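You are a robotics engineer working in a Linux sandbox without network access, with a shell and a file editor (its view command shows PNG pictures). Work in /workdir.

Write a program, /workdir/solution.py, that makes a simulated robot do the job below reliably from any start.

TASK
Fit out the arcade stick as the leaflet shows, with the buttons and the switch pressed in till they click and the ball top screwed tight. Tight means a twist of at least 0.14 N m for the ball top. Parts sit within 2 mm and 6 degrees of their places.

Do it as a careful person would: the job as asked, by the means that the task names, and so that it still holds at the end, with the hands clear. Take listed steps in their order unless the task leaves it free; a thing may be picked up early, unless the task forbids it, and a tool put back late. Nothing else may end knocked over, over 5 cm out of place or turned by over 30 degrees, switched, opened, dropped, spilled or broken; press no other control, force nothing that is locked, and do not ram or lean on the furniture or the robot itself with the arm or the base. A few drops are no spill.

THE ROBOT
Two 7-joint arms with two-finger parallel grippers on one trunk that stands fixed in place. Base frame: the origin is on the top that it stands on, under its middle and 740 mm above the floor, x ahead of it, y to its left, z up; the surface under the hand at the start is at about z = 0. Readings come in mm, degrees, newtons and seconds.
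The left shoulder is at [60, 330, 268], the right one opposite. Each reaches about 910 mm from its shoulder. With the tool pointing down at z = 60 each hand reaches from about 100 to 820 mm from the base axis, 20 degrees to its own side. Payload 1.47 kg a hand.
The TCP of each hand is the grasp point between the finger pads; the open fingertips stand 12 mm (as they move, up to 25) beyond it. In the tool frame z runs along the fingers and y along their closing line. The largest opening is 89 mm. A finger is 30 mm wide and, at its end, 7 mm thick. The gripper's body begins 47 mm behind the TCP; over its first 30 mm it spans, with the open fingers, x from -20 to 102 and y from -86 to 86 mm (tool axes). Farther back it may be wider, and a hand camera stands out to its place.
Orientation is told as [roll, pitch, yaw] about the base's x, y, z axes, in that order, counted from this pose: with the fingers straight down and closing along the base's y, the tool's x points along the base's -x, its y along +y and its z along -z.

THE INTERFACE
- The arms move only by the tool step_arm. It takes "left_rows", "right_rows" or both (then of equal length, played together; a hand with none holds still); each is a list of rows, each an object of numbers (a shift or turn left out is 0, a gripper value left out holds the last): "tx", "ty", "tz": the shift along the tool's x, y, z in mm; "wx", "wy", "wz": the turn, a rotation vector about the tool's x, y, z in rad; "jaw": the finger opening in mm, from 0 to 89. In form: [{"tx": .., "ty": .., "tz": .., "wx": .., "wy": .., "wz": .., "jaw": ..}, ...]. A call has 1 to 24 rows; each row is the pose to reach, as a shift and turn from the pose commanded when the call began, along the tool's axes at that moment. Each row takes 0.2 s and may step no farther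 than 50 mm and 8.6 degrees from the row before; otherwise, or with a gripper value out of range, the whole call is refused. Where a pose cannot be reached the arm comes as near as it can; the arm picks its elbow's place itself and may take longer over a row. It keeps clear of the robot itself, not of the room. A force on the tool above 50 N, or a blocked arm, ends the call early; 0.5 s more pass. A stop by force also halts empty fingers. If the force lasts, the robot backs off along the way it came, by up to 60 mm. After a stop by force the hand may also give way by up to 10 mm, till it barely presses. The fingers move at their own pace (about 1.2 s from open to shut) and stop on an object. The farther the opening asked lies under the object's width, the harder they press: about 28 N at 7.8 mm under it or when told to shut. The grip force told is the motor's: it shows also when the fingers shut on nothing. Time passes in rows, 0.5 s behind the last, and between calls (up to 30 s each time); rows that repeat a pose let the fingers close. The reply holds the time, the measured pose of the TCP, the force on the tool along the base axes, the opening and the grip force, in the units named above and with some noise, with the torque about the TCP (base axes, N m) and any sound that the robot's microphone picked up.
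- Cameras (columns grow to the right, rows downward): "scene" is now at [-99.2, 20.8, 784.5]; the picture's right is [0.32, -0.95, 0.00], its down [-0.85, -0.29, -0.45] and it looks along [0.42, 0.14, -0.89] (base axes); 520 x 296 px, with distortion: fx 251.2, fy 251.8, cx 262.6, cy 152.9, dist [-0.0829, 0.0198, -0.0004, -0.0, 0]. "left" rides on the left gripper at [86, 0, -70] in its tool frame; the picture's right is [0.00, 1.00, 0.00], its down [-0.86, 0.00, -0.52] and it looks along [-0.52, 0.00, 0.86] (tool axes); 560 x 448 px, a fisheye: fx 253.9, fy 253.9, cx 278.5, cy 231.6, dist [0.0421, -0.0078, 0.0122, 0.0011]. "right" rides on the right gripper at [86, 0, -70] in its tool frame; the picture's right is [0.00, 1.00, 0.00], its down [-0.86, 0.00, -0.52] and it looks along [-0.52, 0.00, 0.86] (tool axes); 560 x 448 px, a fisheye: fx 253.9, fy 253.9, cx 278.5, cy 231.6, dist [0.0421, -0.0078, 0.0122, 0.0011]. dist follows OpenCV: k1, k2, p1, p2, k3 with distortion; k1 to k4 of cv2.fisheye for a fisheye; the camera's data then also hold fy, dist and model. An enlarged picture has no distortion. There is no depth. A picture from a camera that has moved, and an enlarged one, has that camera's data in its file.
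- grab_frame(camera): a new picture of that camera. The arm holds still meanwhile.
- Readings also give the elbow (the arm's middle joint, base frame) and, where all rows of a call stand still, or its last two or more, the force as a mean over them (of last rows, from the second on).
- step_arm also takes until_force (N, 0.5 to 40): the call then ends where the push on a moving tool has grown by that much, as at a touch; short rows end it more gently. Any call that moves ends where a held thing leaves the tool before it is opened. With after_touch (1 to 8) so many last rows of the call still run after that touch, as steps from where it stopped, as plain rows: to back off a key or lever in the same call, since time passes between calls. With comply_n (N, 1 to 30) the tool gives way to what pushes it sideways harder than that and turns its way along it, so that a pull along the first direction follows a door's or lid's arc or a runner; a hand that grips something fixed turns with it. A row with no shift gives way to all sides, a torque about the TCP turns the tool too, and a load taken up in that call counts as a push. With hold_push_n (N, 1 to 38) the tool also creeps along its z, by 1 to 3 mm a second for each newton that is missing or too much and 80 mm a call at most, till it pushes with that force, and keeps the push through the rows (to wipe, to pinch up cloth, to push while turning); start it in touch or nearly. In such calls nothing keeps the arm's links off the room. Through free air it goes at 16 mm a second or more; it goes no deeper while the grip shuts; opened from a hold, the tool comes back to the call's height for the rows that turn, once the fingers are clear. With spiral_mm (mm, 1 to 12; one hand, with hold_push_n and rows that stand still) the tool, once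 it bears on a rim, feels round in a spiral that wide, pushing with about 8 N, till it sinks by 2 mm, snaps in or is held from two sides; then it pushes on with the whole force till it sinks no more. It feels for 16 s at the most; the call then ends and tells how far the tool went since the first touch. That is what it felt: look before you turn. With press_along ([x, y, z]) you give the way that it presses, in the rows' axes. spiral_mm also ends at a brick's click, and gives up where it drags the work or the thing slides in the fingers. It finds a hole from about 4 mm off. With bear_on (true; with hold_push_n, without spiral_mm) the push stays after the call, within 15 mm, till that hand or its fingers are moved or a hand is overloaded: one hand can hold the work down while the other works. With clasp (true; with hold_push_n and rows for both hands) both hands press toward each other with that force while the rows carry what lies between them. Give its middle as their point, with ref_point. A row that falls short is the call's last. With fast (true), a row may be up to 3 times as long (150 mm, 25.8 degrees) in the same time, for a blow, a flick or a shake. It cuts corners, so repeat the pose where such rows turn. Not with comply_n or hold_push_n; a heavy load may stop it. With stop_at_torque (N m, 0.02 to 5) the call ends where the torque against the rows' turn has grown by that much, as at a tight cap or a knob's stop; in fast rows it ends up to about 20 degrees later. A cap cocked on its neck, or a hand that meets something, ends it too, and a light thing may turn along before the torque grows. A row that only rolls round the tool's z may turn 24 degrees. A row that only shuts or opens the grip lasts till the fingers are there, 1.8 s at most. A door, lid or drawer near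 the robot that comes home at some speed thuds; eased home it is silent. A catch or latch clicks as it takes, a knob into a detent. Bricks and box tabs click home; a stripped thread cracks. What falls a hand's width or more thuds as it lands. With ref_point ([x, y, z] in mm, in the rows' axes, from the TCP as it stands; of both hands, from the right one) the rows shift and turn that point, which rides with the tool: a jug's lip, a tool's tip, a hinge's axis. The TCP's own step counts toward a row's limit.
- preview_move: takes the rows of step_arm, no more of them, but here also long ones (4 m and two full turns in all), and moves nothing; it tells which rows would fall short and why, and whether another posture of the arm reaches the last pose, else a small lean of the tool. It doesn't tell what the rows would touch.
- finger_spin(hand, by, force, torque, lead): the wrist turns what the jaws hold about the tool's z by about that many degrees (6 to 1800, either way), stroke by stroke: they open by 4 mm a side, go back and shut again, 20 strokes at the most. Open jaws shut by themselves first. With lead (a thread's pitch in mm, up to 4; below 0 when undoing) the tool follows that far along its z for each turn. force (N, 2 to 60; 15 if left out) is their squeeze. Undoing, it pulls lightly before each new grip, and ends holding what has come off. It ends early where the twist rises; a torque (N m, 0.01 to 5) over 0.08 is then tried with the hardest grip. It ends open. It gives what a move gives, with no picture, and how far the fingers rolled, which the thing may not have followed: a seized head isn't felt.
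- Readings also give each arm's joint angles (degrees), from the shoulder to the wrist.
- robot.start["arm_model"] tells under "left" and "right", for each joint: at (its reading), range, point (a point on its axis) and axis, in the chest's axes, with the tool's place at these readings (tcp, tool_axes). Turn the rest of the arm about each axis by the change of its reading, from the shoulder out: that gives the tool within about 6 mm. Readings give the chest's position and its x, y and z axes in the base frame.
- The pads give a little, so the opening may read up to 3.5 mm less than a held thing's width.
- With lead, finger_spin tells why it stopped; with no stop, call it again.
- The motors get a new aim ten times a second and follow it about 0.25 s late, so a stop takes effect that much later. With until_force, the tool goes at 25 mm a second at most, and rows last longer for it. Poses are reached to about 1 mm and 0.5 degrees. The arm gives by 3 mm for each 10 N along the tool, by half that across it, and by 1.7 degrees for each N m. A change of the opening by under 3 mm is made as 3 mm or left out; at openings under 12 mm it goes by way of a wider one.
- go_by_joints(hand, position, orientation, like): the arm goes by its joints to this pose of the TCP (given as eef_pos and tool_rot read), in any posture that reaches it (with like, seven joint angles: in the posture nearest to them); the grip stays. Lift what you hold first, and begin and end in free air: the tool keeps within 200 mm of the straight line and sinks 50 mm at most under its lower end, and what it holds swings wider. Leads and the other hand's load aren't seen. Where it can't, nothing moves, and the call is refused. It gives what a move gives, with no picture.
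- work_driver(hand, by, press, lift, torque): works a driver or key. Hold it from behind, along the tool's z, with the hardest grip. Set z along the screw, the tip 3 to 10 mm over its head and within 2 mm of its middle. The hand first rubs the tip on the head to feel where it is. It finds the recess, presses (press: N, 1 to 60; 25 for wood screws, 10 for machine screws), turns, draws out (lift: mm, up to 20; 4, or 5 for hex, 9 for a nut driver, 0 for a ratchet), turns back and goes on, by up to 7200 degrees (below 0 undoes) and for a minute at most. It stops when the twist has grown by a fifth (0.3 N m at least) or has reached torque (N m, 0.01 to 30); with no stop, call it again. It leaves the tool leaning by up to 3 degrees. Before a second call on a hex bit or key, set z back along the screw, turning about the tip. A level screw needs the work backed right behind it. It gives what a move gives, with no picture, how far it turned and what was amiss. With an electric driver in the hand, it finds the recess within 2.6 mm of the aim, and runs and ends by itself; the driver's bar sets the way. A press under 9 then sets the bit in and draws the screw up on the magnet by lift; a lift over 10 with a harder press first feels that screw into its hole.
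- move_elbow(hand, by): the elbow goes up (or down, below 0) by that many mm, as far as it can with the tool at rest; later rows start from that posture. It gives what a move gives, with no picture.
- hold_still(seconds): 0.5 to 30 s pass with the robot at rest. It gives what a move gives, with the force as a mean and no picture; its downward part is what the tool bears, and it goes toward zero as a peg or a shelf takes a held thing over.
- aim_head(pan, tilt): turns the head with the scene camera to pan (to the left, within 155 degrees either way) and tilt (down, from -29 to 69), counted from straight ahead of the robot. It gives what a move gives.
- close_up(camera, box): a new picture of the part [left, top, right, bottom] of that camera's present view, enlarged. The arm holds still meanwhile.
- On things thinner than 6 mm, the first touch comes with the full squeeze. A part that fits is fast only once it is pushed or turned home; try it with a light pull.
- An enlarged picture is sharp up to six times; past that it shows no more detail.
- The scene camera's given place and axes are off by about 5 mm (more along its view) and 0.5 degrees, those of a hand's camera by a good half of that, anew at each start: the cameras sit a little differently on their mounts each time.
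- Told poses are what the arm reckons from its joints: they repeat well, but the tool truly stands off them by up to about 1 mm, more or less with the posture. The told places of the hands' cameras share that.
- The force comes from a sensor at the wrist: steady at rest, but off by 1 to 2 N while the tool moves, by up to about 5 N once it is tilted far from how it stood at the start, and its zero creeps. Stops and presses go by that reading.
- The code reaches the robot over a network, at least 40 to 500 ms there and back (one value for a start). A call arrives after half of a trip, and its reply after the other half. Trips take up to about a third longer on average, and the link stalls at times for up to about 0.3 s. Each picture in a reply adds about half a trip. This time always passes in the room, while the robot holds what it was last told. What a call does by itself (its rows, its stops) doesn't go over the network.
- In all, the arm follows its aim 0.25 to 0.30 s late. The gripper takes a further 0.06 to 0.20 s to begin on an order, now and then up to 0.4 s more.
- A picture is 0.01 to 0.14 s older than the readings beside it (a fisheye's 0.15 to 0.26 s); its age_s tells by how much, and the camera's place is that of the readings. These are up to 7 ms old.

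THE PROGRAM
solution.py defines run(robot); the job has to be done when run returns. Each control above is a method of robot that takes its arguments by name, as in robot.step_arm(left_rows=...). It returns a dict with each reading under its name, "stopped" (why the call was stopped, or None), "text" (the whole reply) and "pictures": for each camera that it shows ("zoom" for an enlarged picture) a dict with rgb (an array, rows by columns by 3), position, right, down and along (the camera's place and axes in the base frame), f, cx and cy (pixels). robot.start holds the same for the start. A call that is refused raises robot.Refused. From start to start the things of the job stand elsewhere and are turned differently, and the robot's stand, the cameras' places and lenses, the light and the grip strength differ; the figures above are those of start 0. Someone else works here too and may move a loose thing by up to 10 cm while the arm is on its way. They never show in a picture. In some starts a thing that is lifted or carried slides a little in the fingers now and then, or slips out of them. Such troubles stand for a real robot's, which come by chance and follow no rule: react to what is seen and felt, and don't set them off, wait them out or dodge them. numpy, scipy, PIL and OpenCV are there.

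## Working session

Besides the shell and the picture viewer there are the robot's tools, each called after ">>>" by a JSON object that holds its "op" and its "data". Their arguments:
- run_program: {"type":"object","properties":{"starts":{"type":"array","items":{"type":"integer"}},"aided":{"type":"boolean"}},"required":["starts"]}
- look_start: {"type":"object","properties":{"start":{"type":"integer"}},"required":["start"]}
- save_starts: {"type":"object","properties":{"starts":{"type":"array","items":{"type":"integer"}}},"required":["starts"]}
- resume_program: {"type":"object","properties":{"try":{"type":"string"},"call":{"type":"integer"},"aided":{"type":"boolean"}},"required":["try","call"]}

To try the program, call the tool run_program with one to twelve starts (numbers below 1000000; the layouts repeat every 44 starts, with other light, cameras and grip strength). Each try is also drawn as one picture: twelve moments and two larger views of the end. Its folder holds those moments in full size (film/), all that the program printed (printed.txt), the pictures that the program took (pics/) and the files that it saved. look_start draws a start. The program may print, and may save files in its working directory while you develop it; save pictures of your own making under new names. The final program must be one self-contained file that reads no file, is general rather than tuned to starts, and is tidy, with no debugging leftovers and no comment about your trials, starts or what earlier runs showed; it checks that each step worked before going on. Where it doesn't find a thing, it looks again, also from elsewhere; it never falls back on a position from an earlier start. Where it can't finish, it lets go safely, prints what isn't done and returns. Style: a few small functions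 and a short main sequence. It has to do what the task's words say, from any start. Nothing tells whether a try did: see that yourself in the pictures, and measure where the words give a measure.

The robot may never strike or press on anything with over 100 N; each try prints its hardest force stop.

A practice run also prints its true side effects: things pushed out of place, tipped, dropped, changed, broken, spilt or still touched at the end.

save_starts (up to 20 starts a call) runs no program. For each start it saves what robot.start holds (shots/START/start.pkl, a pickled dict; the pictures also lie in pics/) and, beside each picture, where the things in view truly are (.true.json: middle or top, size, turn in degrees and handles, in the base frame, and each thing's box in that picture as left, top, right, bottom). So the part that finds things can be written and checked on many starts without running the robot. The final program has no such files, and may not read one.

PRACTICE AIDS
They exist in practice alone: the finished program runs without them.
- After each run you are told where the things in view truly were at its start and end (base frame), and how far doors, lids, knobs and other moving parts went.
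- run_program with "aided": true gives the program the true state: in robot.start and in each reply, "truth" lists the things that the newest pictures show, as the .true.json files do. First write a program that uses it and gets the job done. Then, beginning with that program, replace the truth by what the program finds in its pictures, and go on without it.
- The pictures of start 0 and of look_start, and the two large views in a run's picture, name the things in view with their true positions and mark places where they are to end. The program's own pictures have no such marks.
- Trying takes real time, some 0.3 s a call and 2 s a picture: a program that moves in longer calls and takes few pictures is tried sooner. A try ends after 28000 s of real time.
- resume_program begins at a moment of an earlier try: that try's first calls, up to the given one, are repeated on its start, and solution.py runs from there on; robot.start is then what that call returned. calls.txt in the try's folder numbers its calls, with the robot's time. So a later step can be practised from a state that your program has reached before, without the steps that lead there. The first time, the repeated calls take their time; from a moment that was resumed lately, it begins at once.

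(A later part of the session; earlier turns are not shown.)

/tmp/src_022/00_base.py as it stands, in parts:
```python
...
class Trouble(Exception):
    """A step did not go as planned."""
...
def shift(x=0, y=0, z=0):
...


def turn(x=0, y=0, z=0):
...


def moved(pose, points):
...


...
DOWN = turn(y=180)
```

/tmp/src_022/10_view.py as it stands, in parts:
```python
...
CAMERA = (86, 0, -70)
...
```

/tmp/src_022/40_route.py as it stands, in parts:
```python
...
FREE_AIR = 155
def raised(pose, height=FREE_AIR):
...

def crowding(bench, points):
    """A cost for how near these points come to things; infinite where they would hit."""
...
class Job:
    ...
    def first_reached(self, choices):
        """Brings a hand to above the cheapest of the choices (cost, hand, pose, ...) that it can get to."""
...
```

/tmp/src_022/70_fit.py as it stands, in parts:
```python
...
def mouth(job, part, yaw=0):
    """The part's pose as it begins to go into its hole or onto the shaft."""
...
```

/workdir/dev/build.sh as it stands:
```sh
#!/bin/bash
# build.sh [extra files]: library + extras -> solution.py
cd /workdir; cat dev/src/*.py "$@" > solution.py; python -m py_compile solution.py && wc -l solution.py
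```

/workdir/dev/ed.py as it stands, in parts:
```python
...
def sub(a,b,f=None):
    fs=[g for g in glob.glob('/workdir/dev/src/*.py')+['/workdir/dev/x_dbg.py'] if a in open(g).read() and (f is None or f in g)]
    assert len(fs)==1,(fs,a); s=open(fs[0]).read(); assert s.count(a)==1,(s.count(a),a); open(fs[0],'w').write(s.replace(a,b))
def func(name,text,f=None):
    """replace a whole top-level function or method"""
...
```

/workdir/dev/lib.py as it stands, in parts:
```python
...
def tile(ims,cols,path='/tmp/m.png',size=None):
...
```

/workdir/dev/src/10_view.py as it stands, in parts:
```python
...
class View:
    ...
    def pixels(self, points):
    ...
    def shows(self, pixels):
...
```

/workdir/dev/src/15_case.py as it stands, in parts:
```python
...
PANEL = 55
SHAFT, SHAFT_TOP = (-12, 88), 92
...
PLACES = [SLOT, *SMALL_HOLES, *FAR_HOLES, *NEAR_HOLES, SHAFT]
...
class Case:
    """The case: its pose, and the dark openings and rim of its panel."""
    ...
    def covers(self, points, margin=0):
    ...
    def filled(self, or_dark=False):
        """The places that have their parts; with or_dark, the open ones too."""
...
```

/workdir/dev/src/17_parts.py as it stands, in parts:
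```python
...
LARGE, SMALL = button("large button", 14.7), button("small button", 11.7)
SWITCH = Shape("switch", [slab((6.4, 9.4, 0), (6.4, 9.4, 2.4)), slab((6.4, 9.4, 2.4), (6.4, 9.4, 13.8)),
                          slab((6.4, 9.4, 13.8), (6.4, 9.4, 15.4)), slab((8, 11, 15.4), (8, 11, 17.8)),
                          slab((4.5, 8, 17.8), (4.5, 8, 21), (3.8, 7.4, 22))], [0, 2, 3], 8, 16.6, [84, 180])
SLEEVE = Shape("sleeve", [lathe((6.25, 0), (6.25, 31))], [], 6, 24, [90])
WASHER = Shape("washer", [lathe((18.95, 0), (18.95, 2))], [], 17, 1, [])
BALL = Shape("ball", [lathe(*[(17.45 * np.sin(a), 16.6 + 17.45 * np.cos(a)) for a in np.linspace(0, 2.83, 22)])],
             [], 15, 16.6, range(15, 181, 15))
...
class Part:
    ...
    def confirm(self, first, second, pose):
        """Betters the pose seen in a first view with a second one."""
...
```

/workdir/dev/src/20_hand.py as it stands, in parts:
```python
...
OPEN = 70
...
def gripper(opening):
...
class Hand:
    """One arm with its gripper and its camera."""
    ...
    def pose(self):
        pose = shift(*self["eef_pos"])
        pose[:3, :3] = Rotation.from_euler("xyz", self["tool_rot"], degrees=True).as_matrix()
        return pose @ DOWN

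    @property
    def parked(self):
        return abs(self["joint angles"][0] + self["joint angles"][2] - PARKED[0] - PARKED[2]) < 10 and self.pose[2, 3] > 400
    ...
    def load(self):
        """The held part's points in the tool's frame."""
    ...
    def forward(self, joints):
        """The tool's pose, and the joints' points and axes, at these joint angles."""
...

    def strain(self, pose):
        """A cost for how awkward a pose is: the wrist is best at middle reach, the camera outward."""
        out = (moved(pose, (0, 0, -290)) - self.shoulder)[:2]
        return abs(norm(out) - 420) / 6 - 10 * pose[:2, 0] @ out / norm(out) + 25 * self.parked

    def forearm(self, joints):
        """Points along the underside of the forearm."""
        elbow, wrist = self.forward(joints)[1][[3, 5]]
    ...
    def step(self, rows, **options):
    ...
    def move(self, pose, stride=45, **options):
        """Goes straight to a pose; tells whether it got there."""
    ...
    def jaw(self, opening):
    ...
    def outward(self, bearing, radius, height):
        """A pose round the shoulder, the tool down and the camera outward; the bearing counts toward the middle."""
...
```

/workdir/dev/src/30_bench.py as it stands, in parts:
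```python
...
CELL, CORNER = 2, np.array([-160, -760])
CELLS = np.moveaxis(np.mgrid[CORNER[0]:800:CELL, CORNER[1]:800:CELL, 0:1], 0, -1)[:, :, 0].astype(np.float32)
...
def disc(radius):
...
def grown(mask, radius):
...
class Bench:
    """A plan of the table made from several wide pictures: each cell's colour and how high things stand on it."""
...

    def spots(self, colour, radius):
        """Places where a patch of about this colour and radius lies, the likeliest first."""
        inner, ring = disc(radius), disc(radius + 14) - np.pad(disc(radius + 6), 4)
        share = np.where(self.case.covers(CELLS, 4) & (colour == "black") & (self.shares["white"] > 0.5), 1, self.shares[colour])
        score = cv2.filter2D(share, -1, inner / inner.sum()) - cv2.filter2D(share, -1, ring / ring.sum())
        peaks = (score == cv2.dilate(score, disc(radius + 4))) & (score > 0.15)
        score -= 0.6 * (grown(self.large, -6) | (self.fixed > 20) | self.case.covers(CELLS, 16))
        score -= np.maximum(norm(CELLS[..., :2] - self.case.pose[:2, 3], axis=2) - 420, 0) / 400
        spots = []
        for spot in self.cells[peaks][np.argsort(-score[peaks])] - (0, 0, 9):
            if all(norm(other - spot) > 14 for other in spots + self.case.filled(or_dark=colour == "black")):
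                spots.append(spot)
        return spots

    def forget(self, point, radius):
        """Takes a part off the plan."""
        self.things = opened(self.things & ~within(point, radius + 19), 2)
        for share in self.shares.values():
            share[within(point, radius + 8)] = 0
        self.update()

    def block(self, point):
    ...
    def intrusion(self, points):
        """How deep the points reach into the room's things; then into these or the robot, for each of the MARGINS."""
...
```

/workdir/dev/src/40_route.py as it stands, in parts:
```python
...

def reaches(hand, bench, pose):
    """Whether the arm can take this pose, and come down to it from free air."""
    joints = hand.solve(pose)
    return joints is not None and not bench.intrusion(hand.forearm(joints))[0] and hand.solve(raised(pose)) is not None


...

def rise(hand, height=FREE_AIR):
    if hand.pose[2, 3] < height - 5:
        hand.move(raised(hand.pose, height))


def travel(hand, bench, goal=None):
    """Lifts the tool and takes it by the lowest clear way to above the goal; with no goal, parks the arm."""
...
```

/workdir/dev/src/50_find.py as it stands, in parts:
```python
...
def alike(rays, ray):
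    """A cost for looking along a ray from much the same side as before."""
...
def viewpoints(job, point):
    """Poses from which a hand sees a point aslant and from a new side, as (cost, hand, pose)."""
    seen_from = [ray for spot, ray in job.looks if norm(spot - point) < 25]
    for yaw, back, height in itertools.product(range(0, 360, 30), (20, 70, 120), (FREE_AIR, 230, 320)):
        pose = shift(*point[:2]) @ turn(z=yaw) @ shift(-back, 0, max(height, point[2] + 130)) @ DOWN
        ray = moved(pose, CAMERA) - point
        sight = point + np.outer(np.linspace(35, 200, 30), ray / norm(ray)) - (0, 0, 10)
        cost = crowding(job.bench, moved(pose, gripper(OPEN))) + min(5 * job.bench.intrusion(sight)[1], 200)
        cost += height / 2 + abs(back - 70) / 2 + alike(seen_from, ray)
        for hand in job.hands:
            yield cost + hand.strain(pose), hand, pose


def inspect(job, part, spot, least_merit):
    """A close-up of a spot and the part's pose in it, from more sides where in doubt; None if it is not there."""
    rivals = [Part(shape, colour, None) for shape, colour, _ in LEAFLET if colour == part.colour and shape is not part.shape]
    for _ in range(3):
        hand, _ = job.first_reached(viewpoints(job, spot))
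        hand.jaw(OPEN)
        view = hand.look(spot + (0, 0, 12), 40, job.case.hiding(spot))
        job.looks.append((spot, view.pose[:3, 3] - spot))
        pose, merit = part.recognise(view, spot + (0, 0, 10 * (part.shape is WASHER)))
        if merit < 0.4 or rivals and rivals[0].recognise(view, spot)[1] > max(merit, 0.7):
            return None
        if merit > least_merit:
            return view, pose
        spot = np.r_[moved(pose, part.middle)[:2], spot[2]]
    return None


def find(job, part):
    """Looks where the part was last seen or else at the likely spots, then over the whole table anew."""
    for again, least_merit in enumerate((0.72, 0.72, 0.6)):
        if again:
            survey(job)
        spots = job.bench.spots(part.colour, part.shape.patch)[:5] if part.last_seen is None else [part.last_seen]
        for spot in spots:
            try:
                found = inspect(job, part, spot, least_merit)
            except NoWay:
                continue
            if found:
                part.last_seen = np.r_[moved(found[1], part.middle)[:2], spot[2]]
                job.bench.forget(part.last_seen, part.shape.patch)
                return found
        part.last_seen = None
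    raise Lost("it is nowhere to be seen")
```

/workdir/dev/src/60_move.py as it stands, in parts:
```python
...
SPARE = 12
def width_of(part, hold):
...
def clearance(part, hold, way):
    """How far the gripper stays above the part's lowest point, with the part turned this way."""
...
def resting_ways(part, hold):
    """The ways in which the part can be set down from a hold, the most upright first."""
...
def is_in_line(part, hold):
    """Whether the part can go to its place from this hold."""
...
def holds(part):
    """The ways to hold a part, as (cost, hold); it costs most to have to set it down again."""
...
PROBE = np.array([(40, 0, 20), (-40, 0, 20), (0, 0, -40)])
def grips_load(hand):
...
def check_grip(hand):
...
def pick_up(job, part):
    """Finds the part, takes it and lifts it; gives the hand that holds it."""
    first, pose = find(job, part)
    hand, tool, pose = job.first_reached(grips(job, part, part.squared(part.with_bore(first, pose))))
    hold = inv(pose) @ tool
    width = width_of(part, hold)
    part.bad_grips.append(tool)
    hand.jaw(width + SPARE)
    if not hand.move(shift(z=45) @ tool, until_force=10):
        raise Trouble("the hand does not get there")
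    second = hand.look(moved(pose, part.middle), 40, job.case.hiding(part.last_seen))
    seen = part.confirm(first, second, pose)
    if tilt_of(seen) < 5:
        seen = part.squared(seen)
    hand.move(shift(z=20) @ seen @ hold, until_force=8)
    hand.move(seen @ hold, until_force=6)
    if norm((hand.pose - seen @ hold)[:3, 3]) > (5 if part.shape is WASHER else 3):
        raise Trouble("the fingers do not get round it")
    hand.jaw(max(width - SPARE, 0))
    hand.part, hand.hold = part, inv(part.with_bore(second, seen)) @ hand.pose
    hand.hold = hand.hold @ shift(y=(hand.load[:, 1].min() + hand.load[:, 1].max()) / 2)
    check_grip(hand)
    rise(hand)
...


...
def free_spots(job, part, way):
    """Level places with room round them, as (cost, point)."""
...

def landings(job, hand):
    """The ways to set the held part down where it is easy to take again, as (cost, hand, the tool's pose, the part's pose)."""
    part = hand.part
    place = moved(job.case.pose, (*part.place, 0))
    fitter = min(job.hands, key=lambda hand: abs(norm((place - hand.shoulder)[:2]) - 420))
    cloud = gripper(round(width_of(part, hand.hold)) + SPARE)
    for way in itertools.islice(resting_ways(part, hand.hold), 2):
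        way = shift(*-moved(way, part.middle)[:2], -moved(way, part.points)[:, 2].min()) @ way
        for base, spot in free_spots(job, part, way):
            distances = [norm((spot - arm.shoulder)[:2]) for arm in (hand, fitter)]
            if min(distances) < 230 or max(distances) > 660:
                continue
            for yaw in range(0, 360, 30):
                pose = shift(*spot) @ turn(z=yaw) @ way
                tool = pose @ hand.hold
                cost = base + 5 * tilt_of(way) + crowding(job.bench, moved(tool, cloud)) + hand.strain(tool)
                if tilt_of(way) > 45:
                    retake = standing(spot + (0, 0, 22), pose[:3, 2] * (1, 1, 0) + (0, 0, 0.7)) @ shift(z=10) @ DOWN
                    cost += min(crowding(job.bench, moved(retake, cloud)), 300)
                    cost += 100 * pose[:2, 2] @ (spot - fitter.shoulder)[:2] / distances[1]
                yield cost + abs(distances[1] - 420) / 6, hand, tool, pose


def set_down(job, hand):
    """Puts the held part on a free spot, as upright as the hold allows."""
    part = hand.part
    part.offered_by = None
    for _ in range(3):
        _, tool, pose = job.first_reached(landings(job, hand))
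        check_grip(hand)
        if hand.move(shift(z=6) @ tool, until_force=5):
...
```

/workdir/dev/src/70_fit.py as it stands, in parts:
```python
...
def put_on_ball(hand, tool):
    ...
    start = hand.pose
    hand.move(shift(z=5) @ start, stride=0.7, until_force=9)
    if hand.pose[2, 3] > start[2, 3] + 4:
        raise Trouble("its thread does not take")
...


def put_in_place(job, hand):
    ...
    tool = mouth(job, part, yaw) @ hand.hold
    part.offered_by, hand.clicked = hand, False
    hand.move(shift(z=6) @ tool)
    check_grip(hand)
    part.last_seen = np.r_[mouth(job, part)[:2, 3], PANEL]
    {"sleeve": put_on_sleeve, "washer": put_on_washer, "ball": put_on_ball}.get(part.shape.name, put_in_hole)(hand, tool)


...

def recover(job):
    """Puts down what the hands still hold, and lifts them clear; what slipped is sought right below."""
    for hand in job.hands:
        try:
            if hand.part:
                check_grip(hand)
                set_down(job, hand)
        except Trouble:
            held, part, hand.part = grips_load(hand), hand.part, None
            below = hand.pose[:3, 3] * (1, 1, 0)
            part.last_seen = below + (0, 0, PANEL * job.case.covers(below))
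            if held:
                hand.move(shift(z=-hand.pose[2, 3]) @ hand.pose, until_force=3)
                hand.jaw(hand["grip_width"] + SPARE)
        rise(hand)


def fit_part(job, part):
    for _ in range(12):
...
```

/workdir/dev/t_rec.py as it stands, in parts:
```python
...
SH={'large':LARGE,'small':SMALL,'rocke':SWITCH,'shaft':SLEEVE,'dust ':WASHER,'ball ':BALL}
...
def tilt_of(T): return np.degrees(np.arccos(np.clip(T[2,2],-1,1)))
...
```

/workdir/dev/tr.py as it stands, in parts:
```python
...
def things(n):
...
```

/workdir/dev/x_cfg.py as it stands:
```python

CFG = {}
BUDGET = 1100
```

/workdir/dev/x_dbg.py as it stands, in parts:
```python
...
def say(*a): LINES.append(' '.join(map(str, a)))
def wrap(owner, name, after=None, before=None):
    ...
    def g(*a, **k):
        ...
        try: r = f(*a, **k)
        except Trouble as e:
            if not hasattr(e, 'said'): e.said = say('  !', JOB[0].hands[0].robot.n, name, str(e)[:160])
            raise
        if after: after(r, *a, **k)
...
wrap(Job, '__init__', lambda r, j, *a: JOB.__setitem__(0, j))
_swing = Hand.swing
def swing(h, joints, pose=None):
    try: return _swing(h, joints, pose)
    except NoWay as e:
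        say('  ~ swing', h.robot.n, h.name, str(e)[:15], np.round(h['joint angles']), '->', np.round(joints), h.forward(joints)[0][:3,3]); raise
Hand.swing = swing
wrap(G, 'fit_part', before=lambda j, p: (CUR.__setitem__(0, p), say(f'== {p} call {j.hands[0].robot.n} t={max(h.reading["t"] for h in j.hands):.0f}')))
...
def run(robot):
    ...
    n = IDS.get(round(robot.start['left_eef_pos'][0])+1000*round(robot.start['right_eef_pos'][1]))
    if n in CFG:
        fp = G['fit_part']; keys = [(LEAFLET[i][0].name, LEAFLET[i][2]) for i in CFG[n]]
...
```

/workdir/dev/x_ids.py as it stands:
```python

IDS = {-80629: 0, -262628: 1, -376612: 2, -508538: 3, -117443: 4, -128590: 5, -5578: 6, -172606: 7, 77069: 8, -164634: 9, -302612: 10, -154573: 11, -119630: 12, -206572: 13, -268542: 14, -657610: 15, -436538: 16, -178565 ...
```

```bash
cd /workdir && for f in $(grep -l "left the tool" runs/02*_start*/log.txt); do echo $f; grep -B4 -A2 "left the tool" $f | cut -c1-150 | grep -v merit; done | head -48; grep -h "left the tool" -r runs/022_start2/*.txt | head -2 | cut -c1-400; grep -h -A1 "'hold_push_n': 5" runs/022_start*/log.txt | cut -c1-130
```

```text
runs/021_start9/log.txt
  confirm 115 [488.3 391.3   0.1] t0.1 moved [-0.  -1.1  1.4] err [-0.6  0.4 -0.4] tilt 0
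    116 step {'until_force': 8} [488.3 392.2  65.2] F [ 0.4 -0.1 -0.7] w 24.3  
    117 step {'until_force': 6} [488.8 390.8  46.1] F [-0.3 -0.4 -0.1] w 24.3  
  picked 119 left hold [ 0.5  0.1 46.1] t179.9 lean 0 w 12.3
    120 go_b {} [463.7 280.1 157.4] F [-0.5 -3.2 -0.4] w 0.0 stopped (left hand): the held thing left the tool; the comma thud
    posture 120 [ 39.6 -17.9   0.  147.9  -0.2  50.   69.6] [0.5, -6.6, 6.4, 136.7, 0.7, 49.8, 4.7]
  ! swing 120 left stopped (left hand): the held  [  0.  -7.   6. 137.   1.  50.   5.] -> [ 40. -18.   0. 148.  -0.  50.  70.] [328.2 108.9 155. ]
runs/022_start0/log.txt
  ~ swing 123 left it found no way [ 77.  13.   5.  78.  -5.  93. 142.] -> [ 81.  17.   0. 107.  -4.  60. 143.] [ 153.7 -180.9  155. ]
  ~ swing 125 left it found no way [ 57.  -5.  -6. 100.  -3.  87.  72.] -> [ 81.  17.   0. 107.  -4.  60. 143.] [ 153.7 -180.9  155. ]
  ~ swing 128 left it found no way [ 79.  13.   3.  78.  -4.  93. 142.] -> [ 81.  17.   0. 107.  -4.  60. 143.] [ 153.7 -180.9  155. ]
  ~ swing 132 left it found no way [ 46.  -3.   4. 110.  -2.  76.  72.] -> [ 81.  17.   0. 107.  -4.  60. 143.] [ 153.7 -180.9  155. ]
    133 go_b {} [512.  189.7 264.1] F [0.  0.3 0.1] w 10.0 stopped (left hand): the held thing left the tool; the comma thud
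  ! 133 set_down it slipped out of the fingers
--
    337 step {'until_force': 6} [495.   42.7  42.7] F [ 0.1 -0.1  0.3] w 39.1  
  picked 339 left hold [ 0.4  0.  42.3] t179.8 lean 0 w 26.4
  case [339.1 120.8] 0.03 moved 0.3
  load 344 foot moved [-0.   0.1 -0.5] turn [ 0. -0.  0.] err [0.3 0.8 1.4] tilt 1
    345 step {} [406.7  97.5 102.8] F [-0.1  0.3  0.5] w 15.1 stopped in row 2 (left hand): the held thing left the tool;  
  ! 345 move it slipped out of the fingers
    349 step {'until_force': 4} [406.9  96.9 101.8] F [-0.5  0.1  1.7] w 0.0 stopped in row 24 (left hand): the force on the tool changed 
runs/022_start2/log.txt
  confirm 547 [ 457.6 -128.1    0.2] t0.5 moved [-0.8  1.2 -2. ] err [-1.4  1.  -0.3] tilt 0
    548 step {'until_force': 8} [ 463.4 -128.5   66.1] F [0.6 0.6 0.5] w 24.3  
    549 step {'until_force': 6} [ 463.2 -127.6   45.5] F [0.4 0.5 0.6] w 24.3  
  picked 551 right hold [ 5.6  0.  45.2] t179.9 lean 0 w 12.0
    552 go_b {} [325.6   2.8 154.8] F [0.4 0.5 0.3] w 0.0 stopped (right hand): the held thing left the tool; the comm 
  ! 552 bring_to_place it slipped out of the fingers
    552 go_b {} [325.6   2.8 154.8] F [0.4 0.5 0.3] w 0.0 stopped (right hand): the held thing left the tool; the comm 
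    1095 step {'hold_push_n': 5} [277.5 107.2 124. ] F [-1.6 -1.3  4.8] w 33.6  
    1096 step {'until_force': 9} [277.5 107.2 124. ] F [ 1.9  4.3 -4.8] w 33.6  
--
    788 step {'hold_push_n': 5} [326.4 107.7 125.5] F [-6.5  0.6  4.9] w 34.8  
    789 step {'until_force': 9} [326.4 107.7 125.5] F [-2.7 -0.6  1.1] w 34.8 stopped in row 8 (left hand): the force on the tool 
--
    656 step {'hold_push_n': 5} [326.7   6.  125.6] F [ 0.8 -8.7  5.3] w 33.9  
    657 step {'until_force': 9} [326.7   6.  125.6] F [ 5.  -4.  -5.8] w 33.9  
--
    644 step {'hold_push_n': 5} [325.8   8.9 125.4] F [-3.5  0.4  4.4] w 34.1  
    645 step {'until_force': 9} [325.8   8.9 125.4] F [ 0.2 -4.9 -5.9] w 34.1  
--
    836 step {'hold_push_n': 5} [327.9 108.3 124.8] F [-1.1  2.3  3.3] w 33.6  
    837 step {'until_force': 9} [327.9 108.3 124.8] F [-0.7  0.7  0.3] w 33.6 stopped in row 8 (left hand): the force on the tool 
```

```bash
cd /workdir && python - <<'EOF'
import sys; sys.path.insert(0,'/workdir/dev')
from ed import *
func('spots','''
    def spots(self, colour, radius):
        """Places where a patch of about this colour and radius lies, the likeliest first."""
        def patches(share):
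            inner, ring = disc(radius), disc(radius + 14) - np.pad(disc(radius + 6), 4)
            return cv2.filter2D(share, -1, inner / inner.sum()) - cv2.filter2D(share, -1, ring / ring.sum())

        score, on_panel = patches(self.shares[colour]), self.case.covers(CELLS, -8)
        doubtful = grown(self.large, -6) | (self.fixed > 20)
        if colour == "black":
            score = np.where(on_panel, score, patches(np.maximum(self.shares[colour], self.case.covers(CELLS))))
            doubtful |= self.case.covers(CELLS, 16) & ~self.case.covers(CELLS, -14)
        peaks = (score == cv2.dilate(score, disc(radius + 4))) & (score > 0.15) & ~grown(self.robot > 0, 10)
        score += np.where(doubtful, -0.6, on_panel * np.minimum(2 * score - 0.3, 0.6))
        score -= np.maximum(norm(CELLS[..., :2] - self.case.pose[:2, 3], axis=2) - 420, 0) / 400
        spots = []
        for spot in self.cells[peaks][np.argsort(-score[peaks])] - (0, 0, 9):
            if all(norm(other - spot) > 14 for other in spots + self.case.filled(or_dark=colour == "black")):
                spots.append(spot)
        return spots
''')
func('strain','''
    def strain(self, pose):
        """A cost for how awkward a pose is: the wrist is best at middle reach and on its own side, the camera outward."""
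        x, y = out = (moved(pose, (0, 0, -290)) - self.shoulder)[:2]
        across = max(0, -self.side * np.degrees(np.arctan2(y, x)) - 60)
        return abs(norm(out) - 420) / 6 + 6 * across - 10 * pose[:2, 0] @ out / norm(out) + 25 * self.parked
''')
func('rise','''
def rise(hand, height=FREE_AIR):
    for _ in range(2):
        if hand.pose[2, 3] < height - 5:
            hand.move(raised(hand.pose, height))
''')
sub('''def reaches(''','''def blindness(bench, tool, point):
    """A cost for what stands between the hand's camera and a point."""
    ray = moved(tool, CAMERA) - point
    return min(5 * bench.intrusion(point + np.outer(np.linspace(30, 130, 20), ray / norm(ray)) - (0, 0, 10))[1], 200)


def reaches(''')
sub('''        ray = moved(pose, CAMERA) - point
        sight = point + np.outer(np.linspace(35, 200, 30), ray / norm(ray)) - (0, 0, 10)
        cost = crowding(job.bench, moved(pose, gripper(OPEN))) + min(5 * job.bench.intrusion(sight)[1], 200)
        cost += height / 2 + abs(back - 70) / 2 + alike(seen_from, ray)
''','''        cost = crowding(job.bench, moved(pose, gripper(OPEN))) + blindness(job.bench, pose, point)
        cost += height / 2 + abs(back - 70) / 2 + alike(seen_from, moved(pose, CAMERA) - point)
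''')
sub("    for _ in range(3):\n        hand, _ = job.first_reached(viewpoints","    for count in range(3):\n        hand, _ = job.first_reached(viewpoints")
sub("if merit > least_merit:","if merit > least_merit - 0.04 * count:")
sub("enumerate((0.72, 0.72, 0.6))","enumerate((0.75, 0.72, 0.65))")
func('grips','''
def holds_as_it_lies(part, pose):
    """Those of the holds that the table allows."""
    for cost, hold in holds(part):
        tool = pose @ hold
        if tilt_of(tool) > 117 and abs(tool[2, 1]) < 0.4 and (part.shape is WASHER or clearance(part, hold, pose) > 1):
            yield cost + 180 - tilt_of(tool), hold


def grips(job, part, pose):
    """The ways to take a part as it lies, as (cost, hand, the tool's pose, the part's pose)."""
    place = moved(job.case.pose, (*part.place, 0))
    for pose in [pose, pose @ shift(z=31) @ turn(y=180)] if part.shape is SLEEVE else [pose]:
        for cost, hold in holds_as_it_lies(part, pose):
            tool = pose @ hold
            cost += crowding(job.bench, moved(tool, gripper(round(width_of(part, hold)) + SPARE)))
            cost += blindness(job.bench, shift(z=45) @ tool, moved(pose, part.middle)) / 2
            cost += alike([job.looks[-1][1]], tool[:3, 0]) / 4
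            cost += sum(150 for bad in part.bad_grips if norm(moved(bad, PROBE) - moved(tool, PROBE), axis=1).max() < 25)
            for hand in job.hands:
                far = not 200 < norm((place - hand.shoulder)[:2]) < 680
                yield cost + hand.strain(tool) + 400 * (far and is_in_line(part, hold)), hand, tool, pose
''')
sub("    seen = part.confirm(first, second, pose)\n","    seen = part.confirm(first, second, pose) if second.shows(second.pixels(moved(pose, part.middle))).all() else pose\n")
func('landings','''
def landings(job, hand):
    """The ways to set the held part down, as (cost, hand, the tool's pose, the part's pose, the next grip)."""
    part = hand.part
    place = moved(job.case.pose, (*part.place, 0))
    fitter = min(job.hands, key=lambda hand: abs(norm((place - hand.shoulder)[:2]) - 420))
    cloud = gripper(round(width_of(part, hand.hold)) + SPARE)
    for way in itertools.islice(resting_ways(part, hand.hold), 2):
        way = shift(*-moved(way, part.middle)[:2], -moved(way, part.points)[:, 2].min()) @ way
        _, next_hold = min(holds_as_it_lies(part, way), key=lambda entry: entry[0] + 30 * (way @ entry[1])[2, 0] ** 3)
        for base, spot in free_spots(job, part, way):
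            distances = [norm((spot - arm.shoulder)[:2]) for arm in (hand, fitter)]
            if min(distances) < 230 or max(distances) > 660:
                continue
            for yaw in range(0, 360, 30):
                pose = shift(*spot) @ turn(z=yaw) @ way
                tool, retake = pose @ hand.hold, pose @ next_hold
                cost = base + 5 * tilt_of(way) + crowding(job.bench, moved(tool, cloud)) + hand.strain(tool)
                if tilt_of(way) > 10:
                    cost += min(2 * crowding(job.bench, moved(retake, cloud)), 500)
                yield cost + fitter.strain(retake), hand, tool, pose, retake


def best_landings(job, hand):
    """The cheapest landings, of those from which the part can be taken again."""
    choices = sorted(landings(job, hand), key=lambda choice: choice[0])
    sound = (choice[:4] for choice in choices[:1500]
             if any(reaches(arm, job.bench, choice[4]) for arm in job.hands) and reaches(hand, job.bench, choice[2]))
    return itertools.islice(sound, 8)
''')
sub("job.first_reached(landings(job, hand))","job.first_reached(best_landings(job, hand))")
sub('''    hand.move(shift(z=5) @ start, stride=0.7, until_force=9)
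    if hand.pose[2, 3] > start[2, 3] + 4:''','''    hand.move(shift(z=8) @ start, stride=0.7, until_force=9)
    if hand.pose[2, 3] > start[2, 3] + 3:''')
sub('''    part.offered_by, hand.clicked = hand, False
    hand.move(shift(z=6) @ tool)
    check_grip(hand)
''','''    hand.move(shift(z=30) @ tool)
    if not hand.move(shift(z=6) @ tool, until_force=8):
        raise Trouble("the way to its place is not free")
    check_grip(hand)
    part.offered_by, hand.clicked = hand, False
''')
sub('''    except NoWay as e:
        say('  ~ swing', h.robot.n, h.name, str(e)[:15], np.round(h['joint angles']), '->', np.round(joints), h.forward(joints)[0][:3,3]); raise
''','''    except Trouble as e:
        say('  ~ swing', h.robot.n, h.name, str(e)[:15], np.round(j0), '->', np.round(joints), h.forward(joints)[0][:3,3]); raise
''')
sub('''    try: return _swing(h, joints, pose)
''','''    j0 = np.array(h['joint angles'])
    if h.part and DROP[0] and len(DROPS.setdefault(id(h.part), [])) < DROP[1] and RNG[0].random() < DROP[0]:
        DROPS[id(h.part)].append(1)
        try: _swing(h, j0+(joints-j0)*RNG[0].uniform(0.2, 1))
        except NoWay: pass
        say('  ! DROP', h.robot.n, h.pose[:3,3])
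        h.step([{'jaw': h['grip_width']+14, 'tx': RNG[0].uniform(-9, 9)}]*2); h.step([{'jaw': max(0, h['grip_width']-26)}]*2)
        raise Trouble('it slipped out of the fingers')
    try: return _swing(h, joints, pose)
''')
sub("_swing = Hand.swing\n","_swing, DROPS, RNG = Hand.swing, {}, [None]\n")
sub("    if n in CFG:","    RNG[0] = np.random.default_rng(int(robot.start['pictures']['left']['rgb'].sum())+SEED)\n    if n in CFG:")
open('dev/x_cfg.py','w').write("\nCFG = {}\nBUDGET = 1100\nDROP, SEED = (0, 1), 0\n")
EOF
cat > dev/t_spots.py <<'EOF'
exec(open('/workdir/dev/t_rec.py').read().split("if __name__")[0])
def bench_of(path):
    H,V,s=load(path); S=V[:6]+V[10:16]; c=Case(); c.pose=V[20].x['case']
    return H,V,c,Bench(S,c,list(H.values())),S
if __name__=='__main__':
  for path in sorted(p for a in sys.argv[1:] for p in glob.glob(f'runs/{a}*/views.pkl')):
    n=int(path.split('start')[1].split('/')[0]); H,V,c,b,S=bench_of(path); T=things(n); out=[]
    for sh,col,cnt in [(SWITCH,'purple',1),(SMALL,'white',2),(SMALL,'orange',1)]+[(LARGE,c_,2) for c_ in ('blue','red','yellow','green')]+[(SLEEVE,'black',1),(WASHER,'black',1),(BALL,'red',1)]:
        if col=='black': c.openings={SHAFT:0}
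        sp=b.spots(col,sh.patch); P=[np.array(t['centre']) for t in T if 'centre' in t and SH.get(t['name'][:5]) is sh]
        r=[i for i,s in enumerate(sp) if min([norm((s-p)[:2]) for p in P]+[99])<16]
        out.append(f'{col[:2]}{sh.name[:2]}{r[:cnt]}'+'*'*sum(s[2]>40 for s in sp[:5]))
    print(n,*out)
EOF
python dev/t_spots.py 020 021 022
```

```text
1 pusw[0] whsm[1, 2]** orsm[0] blla[0, 1] rela[0, 1] yela[0, 1] grla[0, 1] blsl[0] blwa[0]* reba[2]
16 pusw[0] whsm[1, 2]* orsm[0] blla[0, 1] rela[0, 1] yela[0, 1] grla[0, 1] blsl[0] blwa[0] reba[2]
19 pusw[0] whsm[1, 2]* orsm[0] blla[0, 1] rela[0, 1] yela[0, 1] grla[0, 1] blsl[0] blwa[0] reba[2]
9 pusw[0] whsm[1, 2]* orsm[0] blla[0, 1] rela[0, 2] yela[0, 1] grla[0, 1] blsl[0] blwa[0] reba[0]
1 pusw[0] whsm[1, 2]* orsm[0] blla[0, 1] rela[0, 1] yela[0, 1] grla[0, 1] blsl[0] blwa[0]* reba[2]
16 pusw[0] whsm[1, 2]* orsm[0] blla[0, 1] rela[0, 1] yela[0, 1] grla[0, 1] blsl[0] blwa[0] reba[2]
19 pusw[0] whsm[1, 2]* orsm[0] blla[0, 1] rela[0, 1] yela[0, 1] grla[0, 1] blsl[0] blwa[0]* reba[2]
9 pusw[0] whsm[1, 2]* orsm[0] blla[0, 1] rela[1, 2] yela[0, 1] grla[0, 1] blsl[0] blwa[0]* reba[0]
0 pusw[0] whsm[1, 2]* orsm[0] blla[0, 1] rela[0, 2] yela[0, 1] grla[0, 1] blsl[0] blwa[0] reba[1]
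10 pusw[0] whsm[1, 2]* orsm[0] blla[0, 1] rela[0, 1] yela[0, 1] grla[0, 1] blsl[0] blwa[0] reba[2]
12 pusw[0] whsm[1, 2]* orsm[0] blla[0, 1] rela[0, 1] yela[0, 1] grla[0, 1] blsl[0] blwa[0] reba[2]
15 pusw[0] whsm[1, 2]* orsm[0] blla[0, 1] rela[1, 2] yela[0, 1] grla[0, 1] blsl[0] blwa[0] reba[0]
2 pusw[0] whsm[1, 2]* orsm[0] blla[0, 1] rela[0, 2] yela[0, 1] grla[0, 1] blsl[0] blwa[0]** reba[1]
3 pusw[0] whsm[1, 2]** orsm[0] blla[0, 1] rela[0, 2] yela[0, 1] grla[0, 1] blsl[0] blwa[0]* reba[0]
5 pusw[0] whsm[1, 2]* orsm[0] blla[0, 1] rela[0, 1] yela[0, 1] grla[0, 1] blsl[0] blwa[0]** reba[1]
7 pusw[0] whsm[1, 2]* orsm[0] blla[0, 1] rela[0, 1] yela[0, 1] grla[0, 1] blsl[0] blwa[0]** reba[2]/workdir/dev/t_spots.py:7: UserWarning: Gimbal lock detected. Setting third angle to zero since it is not possible to uniquely determine all angles.
  n=int(path.split('start')[1].split('/')[0]); H,V,c,b,S=bench_of(path); T=things(n); out=[]
```

```bash
cd /workdir && cat > /tmp/a.py <<'EOF'
import warnings; warnings.simplefilter('ignore')
exec(open('/workdir/dev/t_spots.py').read().split("if __name__=='__main__':\n  for")[0])
ims=[]
for path in sorted(glob.glob('runs/022*/views.pkl'))[:6]:
    H,V,c,b,S=bench_of(path); print([moved(inv(c.pose),s)[:2].round() for s in b.spots('white',11.7)[:5] if s[2]>40],end=' ')
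    c.openings={SHAFT:0}; print([moved(inv(c.pose),s)[:2].round() for s in b.spots('black',17)[:5] if s[2]>40])
    r,k=((c.pose[:2,3]-CORNER)/2).astype(int); ims.append(np.uint8(255*np.dstack([b.shares[x] for x in('white','black','grey')])[r-60:r+60,k-90:k+90][::-1,::-1]))
tile([cv2.resize(i,None,fx=2,fy=2) for i in ims],3)
EOF
python /tmp/a.py
```

```text
[array([-11.,  85.])] []
[array([-12.,  87.])] []
[array([-12.,  88.])] []
[array([-10.,  86.])] []
[array([-11.,  88.])] [array([ 79., 138.]), array([  81., -138.])]
[array([-10.,  89.]), array([ -61., -135.])] [array([  79., -137.])]
```

View /tmp/m.png

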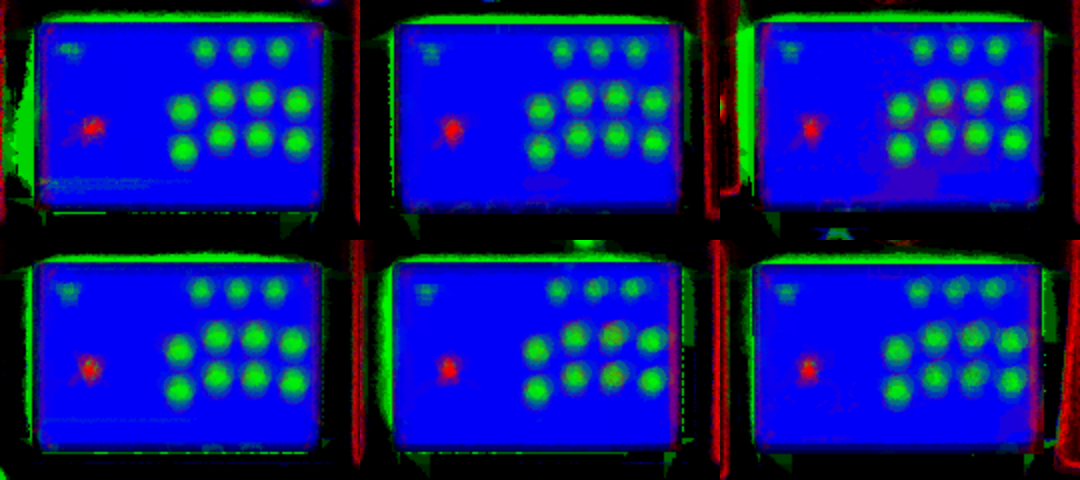

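```bash
cd /workdir && python - <<'EOF'
import sys; sys.path.insert(0,'/workdir/dev')
from ed import *
func('filled','''
    def filled(self, or_open=False):
        """The shaft's place and those that have their parts; with or_open, the open ones too."""
        return [moved(self.pose, (*place, PANEL)) for place in PLACES if or_open or place == SHAFT or place not in self.openings]
''')
sub('or_dark=colour','or_open=colour')
func('recover','''
def recover(job):
    """Puts down what the hands still hold, and lifts them clear; what slipped is sought right below."""
    for hand in job.hands:
        try:
            if hand.part:
                check_grip(hand)
                set_down(job, hand)
        except Trouble:
            held, part, hand.part = grips_load(hand), hand.part, None
            below = hand.pose[:3, 3] * (1, 1, 0)
            part.last_seen = below + (0, 0, PANEL * job.case.covers(below))
            part.offered_by = hand if norm(below[:2] - mouth(job, part)[:2, 3]) < 15 else None
            if held:
                hand.move(shift(z=-hand.pose[2, 3]) @ hand.pose, until_force=3)
                hand.jaw(hand["grip_width"] + SPARE)
        rise(hand)
''')
sub('''    part.offered_by, hand.clicked = hand, False
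''','''    part.offered_by = hand
''')
sub('''    hand.move(shift(z=30) @ tool)
''','''    hand.clicked = False
    hand.move(shift(z=30) @ tool)
''')
sub('''        return pose @ DOWN

    @property
    def parked''','''        return pose @ DOWN

    @property
    def parked''')
open('dev/x_cfg.py','w').write("\nCFG = {5:[0],10:[0],15:[0,12],12:[12,13],0:[0,1,2,3]}\nBUDGET = 600\nDROP, SEED = (0, 1), 0\n")
EOF
sed -i '1i import warnings; warnings.simplefilter("ignore")' dev/lib.py; dev/build.sh dev/x_ids.py dev/x_cfg.py dev/x_dbg.py
```

```text
1495 solution.py
```

>>> {"op": "run_program", "data": {"starts": [5,10,15,12,0], "aided": true}}

```text
start 5: the program ran to its end; ended at 249 s after 151 calls; force stops 0; side effects: none; picture: runs/023_start5/film.png
truly, at the start (base frame, mm): shaft sleeve middle [536.0, 285.0, 16.0], turned -77.0 degrees; dust washer middle [324.0, 234.0, 13.0], turned 90.0 degrees; large arcade button middle [108.0, -150.0, 14.0], turned -29.0 degrees; large arcade button middle [123.0, 196.0, 14.0], turned -30.0 degrees; large arcade button middle [611.0, -221.0, 14.0], turned -94.0 degrees; large arcade button middle [155.0, 105.0, 14.0], turned -16.0 degrees; large arcade button middle [341.0, -242.0, 18.0], turned -17.0 degrees; large arcade button middle [175.0, -18.0, 14.0], turned -62.0 degrees; large arcade button middle [213.0, 364.0, 14.0], turned -161.0 degrees; large arcade button middle [475.0, 66.0, 14.0], turned -157.0 degrees; small arcade button middle [419.0, -285.0, 18.0], turned 144.0 degrees; small arcade button middle [517.0, 350.0, 14.0], turned -37.0 degrees; small arcade button middle [285.0, -216.0, 18.0], turned -14.0 degrees; rocker switch middle [482.0, -59.0, 8.0], turned -33.0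 degrees; ball top middle [168.0, 277.0, 17.0], turned -59.0 degrees; kitting tray middle [352.0, 265.0, 9.0], turned -90.0 degrees
truly, at the end (base frame, mm): shaft sleeve middle [536.0, 285.0, 16.0], turned -77.0 degrees; dust washer middle [324.0, 234.0, 13.0], turned 90.0 degrees; large arcade button middle [108.0, -150.0, 14.0], turned -29.0 degrees; large arcade button middle [123.0, 196.0, 14.0], turned -30.0 degrees; large arcade button middle [611.0, -221.0, 14.0], turned -94.0 degrees; large arcade button middle [155.0, 105.0, 14.0], turned -16.0 degrees; large arcade button middle [341.0, -242.0, 18.0], turned -17.0 degrees; large arcade button middle [175.0, -18.0, 14.0], turned -62.0 degrees; large arcade button middle [213.0, 364.0, 14.0], turned -161.0 degrees; large arcade button middle [475.0, 66.0, 14.0], turned -157.0 degrees; small arcade button middle [419.0, -285.0, 18.0], turned 144.0 degrees; small arcade button middle [517.0, 350.0, 14.0], turned -37.0 degrees; small arcade button middle [285.0, -216.0, 18.0], turned -14.0 degrees; rocker switch middle [406.0, 132.0, 51.0], turned -90.0 degrees; ball top middle [168.0, 277.0, 17.0], turned -59.0 degrees
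The stick is fitted out.

start 10: the program ran to its end; ended at 278 s after 143 calls; force stops 0; side effects: none; picture: runs/023_start10/film.png
truly, at the start (base frame, mm): shaft sleeve middle [439.0, 205.0, 16.0], turned -46.0 degrees; dust washer middle [257.0, 251.0, 13.0], turned 90.0 degrees; large arcade button middle [124.0, -31.0, 14.0], turned -162.0 degrees; large arcade button middle [146.0, 49.0, 14.0], turned -86.0 degrees; large arcade button middle [359.0, -317.0, 14.0], turned 98.0 degrees; large arcade button middle [122.0, 251.0, 14.0], turned 22.0 degrees; large arcade button middle [263.0, -323.0, 14.0], turned -151.0 degrees; large arcade button middle [401.0, -372.0, 14.0], turned -1.0 degrees; large arcade button middle [446.0, 270.0, 14.0], turned -52.0 degrees; large arcade button middle [411.0, -248.0, 18.0], turned 56.0 degrees; small arcade button middle [84.0, -200.0, 14.0], turned -16.0 degrees; small arcade button middle [136.0, 139.0, 14.0], turned 176.0 degrees; small arcade button middle [181.0, -317.0, 14.0], turned -59.0 degrees; rocker switch middle [420.0, 68.0, 8.0], turned 4.0 degrees; ball top middle [183.0, 266.0, 21.0], turned -122.0 degrees; leaflet middle [573.0, -37.0, 133.0], turned -87.0 degrees
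truly, at the end (base frame, mm): shaft sleeve middle [439.0, 205.0, 16.0], turned -46.0 degrees; dust washer middle [257.0, 251.0, 13.0], turned 90.0 degrees; large arcade button middle [124.0, -31.0, 14.0], turned -162.0 degrees; large arcade button middle [146.0, 49.0, 14.0], turned -86.0 degrees; large arcade button middle [359.0, -317.0, 14.0], turned 98.0 degrees; large arcade button middle [122.0, 251.0, 14.0], turned 22.0 degrees; large arcade button middle [263.0, -323.0, 14.0], turned -151.0 degrees; large arcade button middle [401.0, -372.0, 14.0], turned -1.0 degrees; large arcade button middle [446.0, 270.0, 14.0], turned -52.0 degrees; large arcade button middle [411.0, -248.0, 18.0], turned 56.0 degrees; small arcade button middle [84.0, -200.0, 14.0], turned -16.0 degrees; small arcade button middle [136.0, 139.0, 14.0], turned 176.0 degrees; small arcade button middle [181.0, -317.0, 14.0], turned -59.0 degrees; rocker switch middle [356.0, 132.0, 51.0], turned -90.0 degrees; ball top middle [183.0, 266.0, 21.0], turned -122.0 degrees
The stick is fitted out.

start 15: the program ran to its end; ended at 343 s after 201 calls; force stops 0; side effects: none; picture: runs/023_start15/film.png
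truly, at the start (base frame, mm): shaft sleeve middle [213.0, 197.0, 6.0], turned -64.0 degrees; dust washer middle [315.0, 241.0, 13.0], turned 91.0 degrees; large arcade button middle [196.0, -42.0, 14.0], turned -93.0 degrees; large arcade button middle [285.0, 300.0, 18.0], turned 172.0 degrees; large arcade button middle [146.0, -118.0, 14.0], turned 39.0 degrees; large arcade button middle [301.0, 376.0, 14.0], turned 4.0 degrees; large arcade button middle [255.0, -345.0, 14.0], turned -69.0 degrees; large arcade button middle [477.0, -8.0, 14.0], turned -120.0 degrees; large arcade button middle [205.0, 283.0, 14.0], turned 99.0 degrees; large arcade button middle [421.0, -365.0, 14.0], turned -42.0 degrees; small arcade button middle [303.0, -251.0, 18.0], turned 41.0 degrees; small arcade button middle [432.0, 267.0, 18.0], turned -140.0 degrees; small arcade button middle [501.0, -259.0, 14.0], turned -12.0 degrees; rocker switch middle [291.0, -206.0, 12.0], turned -76.0 degrees; ball top middle [519.0, 300.0, 17.0], turned 154.0 degrees; arcade stick case middle [340.0, 20.0, 46.0], turned -90.0 degrees
truly, at the end (base frame, mm): shaft sleeve middle [328.0, 108.0, 68.0], turned -128.0 degrees; dust washer middle [315.0, 241.0, 13.0], turned 91.0 degrees; large arcade button middle [196.0, -42.0, 14.0], turned -93.0 degrees; large arcade button middle [285.0, 300.0, 18.0], turned 172.0 degrees; large arcade button middle [146.0, -118.0, 14.0], turned 39.0 degrees; large arcade button middle [301.0, 376.0, 14.0], turned 4.0 degrees; large arcade button middle [255.0, -345.0, 14.0], turned -69.0 degrees; large arcade button middle [477.0, -8.0, 14.0], turned -120.0 degrees; large arcade button middle [205.0, 283.0, 14.0], turned 99.0 degrees; large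 arcade button middle [421.0, -365.0, 14.0], turned -42.0 degrees; small arcade button middle [303.0, -251.0, 18.0], turned 41.0 degrees; small arcade button middle [432.0, 267.0, 18.0], turned -140.0 degrees; small arcade button middle [501.0, -259.0, 14.0], turned -12.0 degrees; rocker switch middle [406.0, 132.0, 51.0], turned -90.0 degrees; ball top middle [519.0, 300.0, 17.0], turned 154.0 degrees
The stick is fitted out.

start 12: the program ran to its end; ended at 242 s after 151 calls; force stops 0; side effects: none; picture: runs/023_start12/film.png
truly, at the start (base frame, mm): shaft sleeve middle [428.0, 169.0, 6.0], turned -169.0 degrees; dust washer middle [301.0, 216.0, 13.0], turned 91.0 degrees; large arcade button middle [448.0, -251.0, 14.0], turned 153.0 degrees; large arcade button middle [155.0, 81.0, 14.0], turned 178.0 degrees; large arcade button middle [311.0, -395.0, 14.0], turned -51.0 degrees; large arcade button middle [156.0, 296.0, 14.0], turned -26.0 degrees; large arcade button middle [427.0, 29.0, 14.0], turned -64.0 degrees; large arcade button middle [145.0, -120.0, 14.0], turned -162.0 degrees; large arcade button middle [95.0, 33.0, 14.0], turned 127.0 degrees; large arcade button middle [434.0, -50.0, 14.0], turned 15.0 degrees; small arcade button middle [518.0, -307.0, 14.0], turned 136.0 degrees; small arcade button middle [459.0, 254.0, 14.0], turned 101.0 degrees; small arcade button middle [274.0, -275.0, 18.0], turned 136.0 degrees; rocker switch middle [304.0, -232.0, 12.0], turned 6.0 degrees; ball top middle [253.0, 350.0, 17.0], turned -13.0 degrees; leaflet middle [575.0, 8.0, 133.0], turned -90.0 degrees
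truly, at the end (base frame, mm): shaft sleeve middle [278.0, 108.0, 68.0], turned -69.0 degrees; dust washer middle [278.0, 108.0, 56.0], turned 31.0 degrees; large arcade button middle [448.0, -251.0, 14.0], turned 153.0 degrees; large arcade button middle [155.0, 81.0, 14.0], turned 178.0 degrees; large arcade button middle [311.0, -395.0, 14.0], turned -51.0 degrees; large arcade button middle [156.0, 296.0, 14.0], turned -26.0 degrees; large arcade button middle [427.0, 29.0, 14.0], turned -64.0 degrees; large arcade button middle [145.0, -120.0, 14.0], turned -162.0 degrees; large arcade button middle [95.0, 33.0, 14.0], turned 127.0 degrees; large arcade button middle [434.0, -50.0, 14.0], turned 15.0 degrees; small arcade button middle [518.0, -307.0, 14.0], turned 136.0 degrees; small arcade button middle [459.0, 254.0, 14.0], turned 101.0 degrees; small arcade button middle [274.0, -275.0, 18.0], turned 136.0 degrees; rocker switch middle [304.0, -232.0, 12.0], turned 6.0 degrees; ball top middle [253.0, 350.0, 17.0], turned -13.0 degrees
The stick is fitted out.

start 0: the program ran to its end; ended at 575 s after 322 calls; force stops 0; side effects: none; picture: runs/023_start0/film.png
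truly, at the start (base frame, mm): shaft sleeve middle [137.0, 251.0, 16.0], turned 10.0 degrees; dust washer middle [324.0, 334.0, 13.0], turned 90.0 degrees; large arcade button middle [310.0, -262.0, 14.0], turned 159.0 degrees; large arcade button middle [452.0, 361.0, 18.0], turned 167.0 degrees; large arcade button middle [433.0, -140.0, 18.0], turned 94.0 degrees; large arcade button middle [181.0, 277.0, 14.0], turned -160.0 degrees; large arcade button middle [441.0, -258.0, 14.0], turned -13.0 degrees; large arcade button middle [170.0, 25.0, 14.0], turned -151.0 degrees; large arcade button middle [244.0, 501.0, 14.0], turned -7.0 degrees; large arcade button middle [98.0, -54.0, 14.0], turned 94.0 degrees; small arcade button middle [468.0, -22.0, 14.0], turned 166.0 degrees; small arcade button middle [165.0, 441.0, 14.0], turned 120.0 degrees; small arcade button middle [323.0, -82.0, 18.0], turned 75.0 degrees; rocker switch middle [192.0, -201.0, 8.0], turned -18.0 degrees; ball top middle [449.0, 477.0, 17.0], turned -143.0 degrees; kitting tray middle [352.0, 365.0, 9.0], turned -90.0 degrees
truly, at the end (base frame, mm): shaft sleeve middle [137.0, 251.0, 16.0], turned 10.0 degrees; dust washer middle [324.0, 334.0, 13.0], turned 90.0 degrees; large arcade button middle [310.0, -262.0, 14.0], turned 159.0 degrees; large arcade button middle [452.0, 361.0, 18.0], turned 167.0 degrees; large arcade button middle [433.0, -140.0, 18.0], turned 94.0 degrees; large arcade button middle [181.0, 277.0, 14.0], turned -160.0 degrees; large arcade button middle [441.0, -258.0, 14.0], turned -13.0 degrees; large arcade button middle [170.0, 25.0, 14.0], turned -151.0 degrees; large arcade button middle [244.0, 501.0, 14.0], turned -7.0 degrees; large arcade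 button middle [98.0, -54.0, 14.0], turned 94.0 degrees; small arcade button middle [408.0, 96.0, 50.0], turned -41.0 degrees; small arcade button middle [408.0, 58.0, 50.0], turned -168.0 degrees; small arcade button middle [408.0, 20.0, 50.0], turned 45.0 degrees; rocker switch middle [406.0, 232.0, 51.0], turned 90.0 degrees; ball top middle [449.0, 477.0, 17.0], turned -143.0 degrees
the purple switch: it is not as it first seemed
The stick is fitted out.
```

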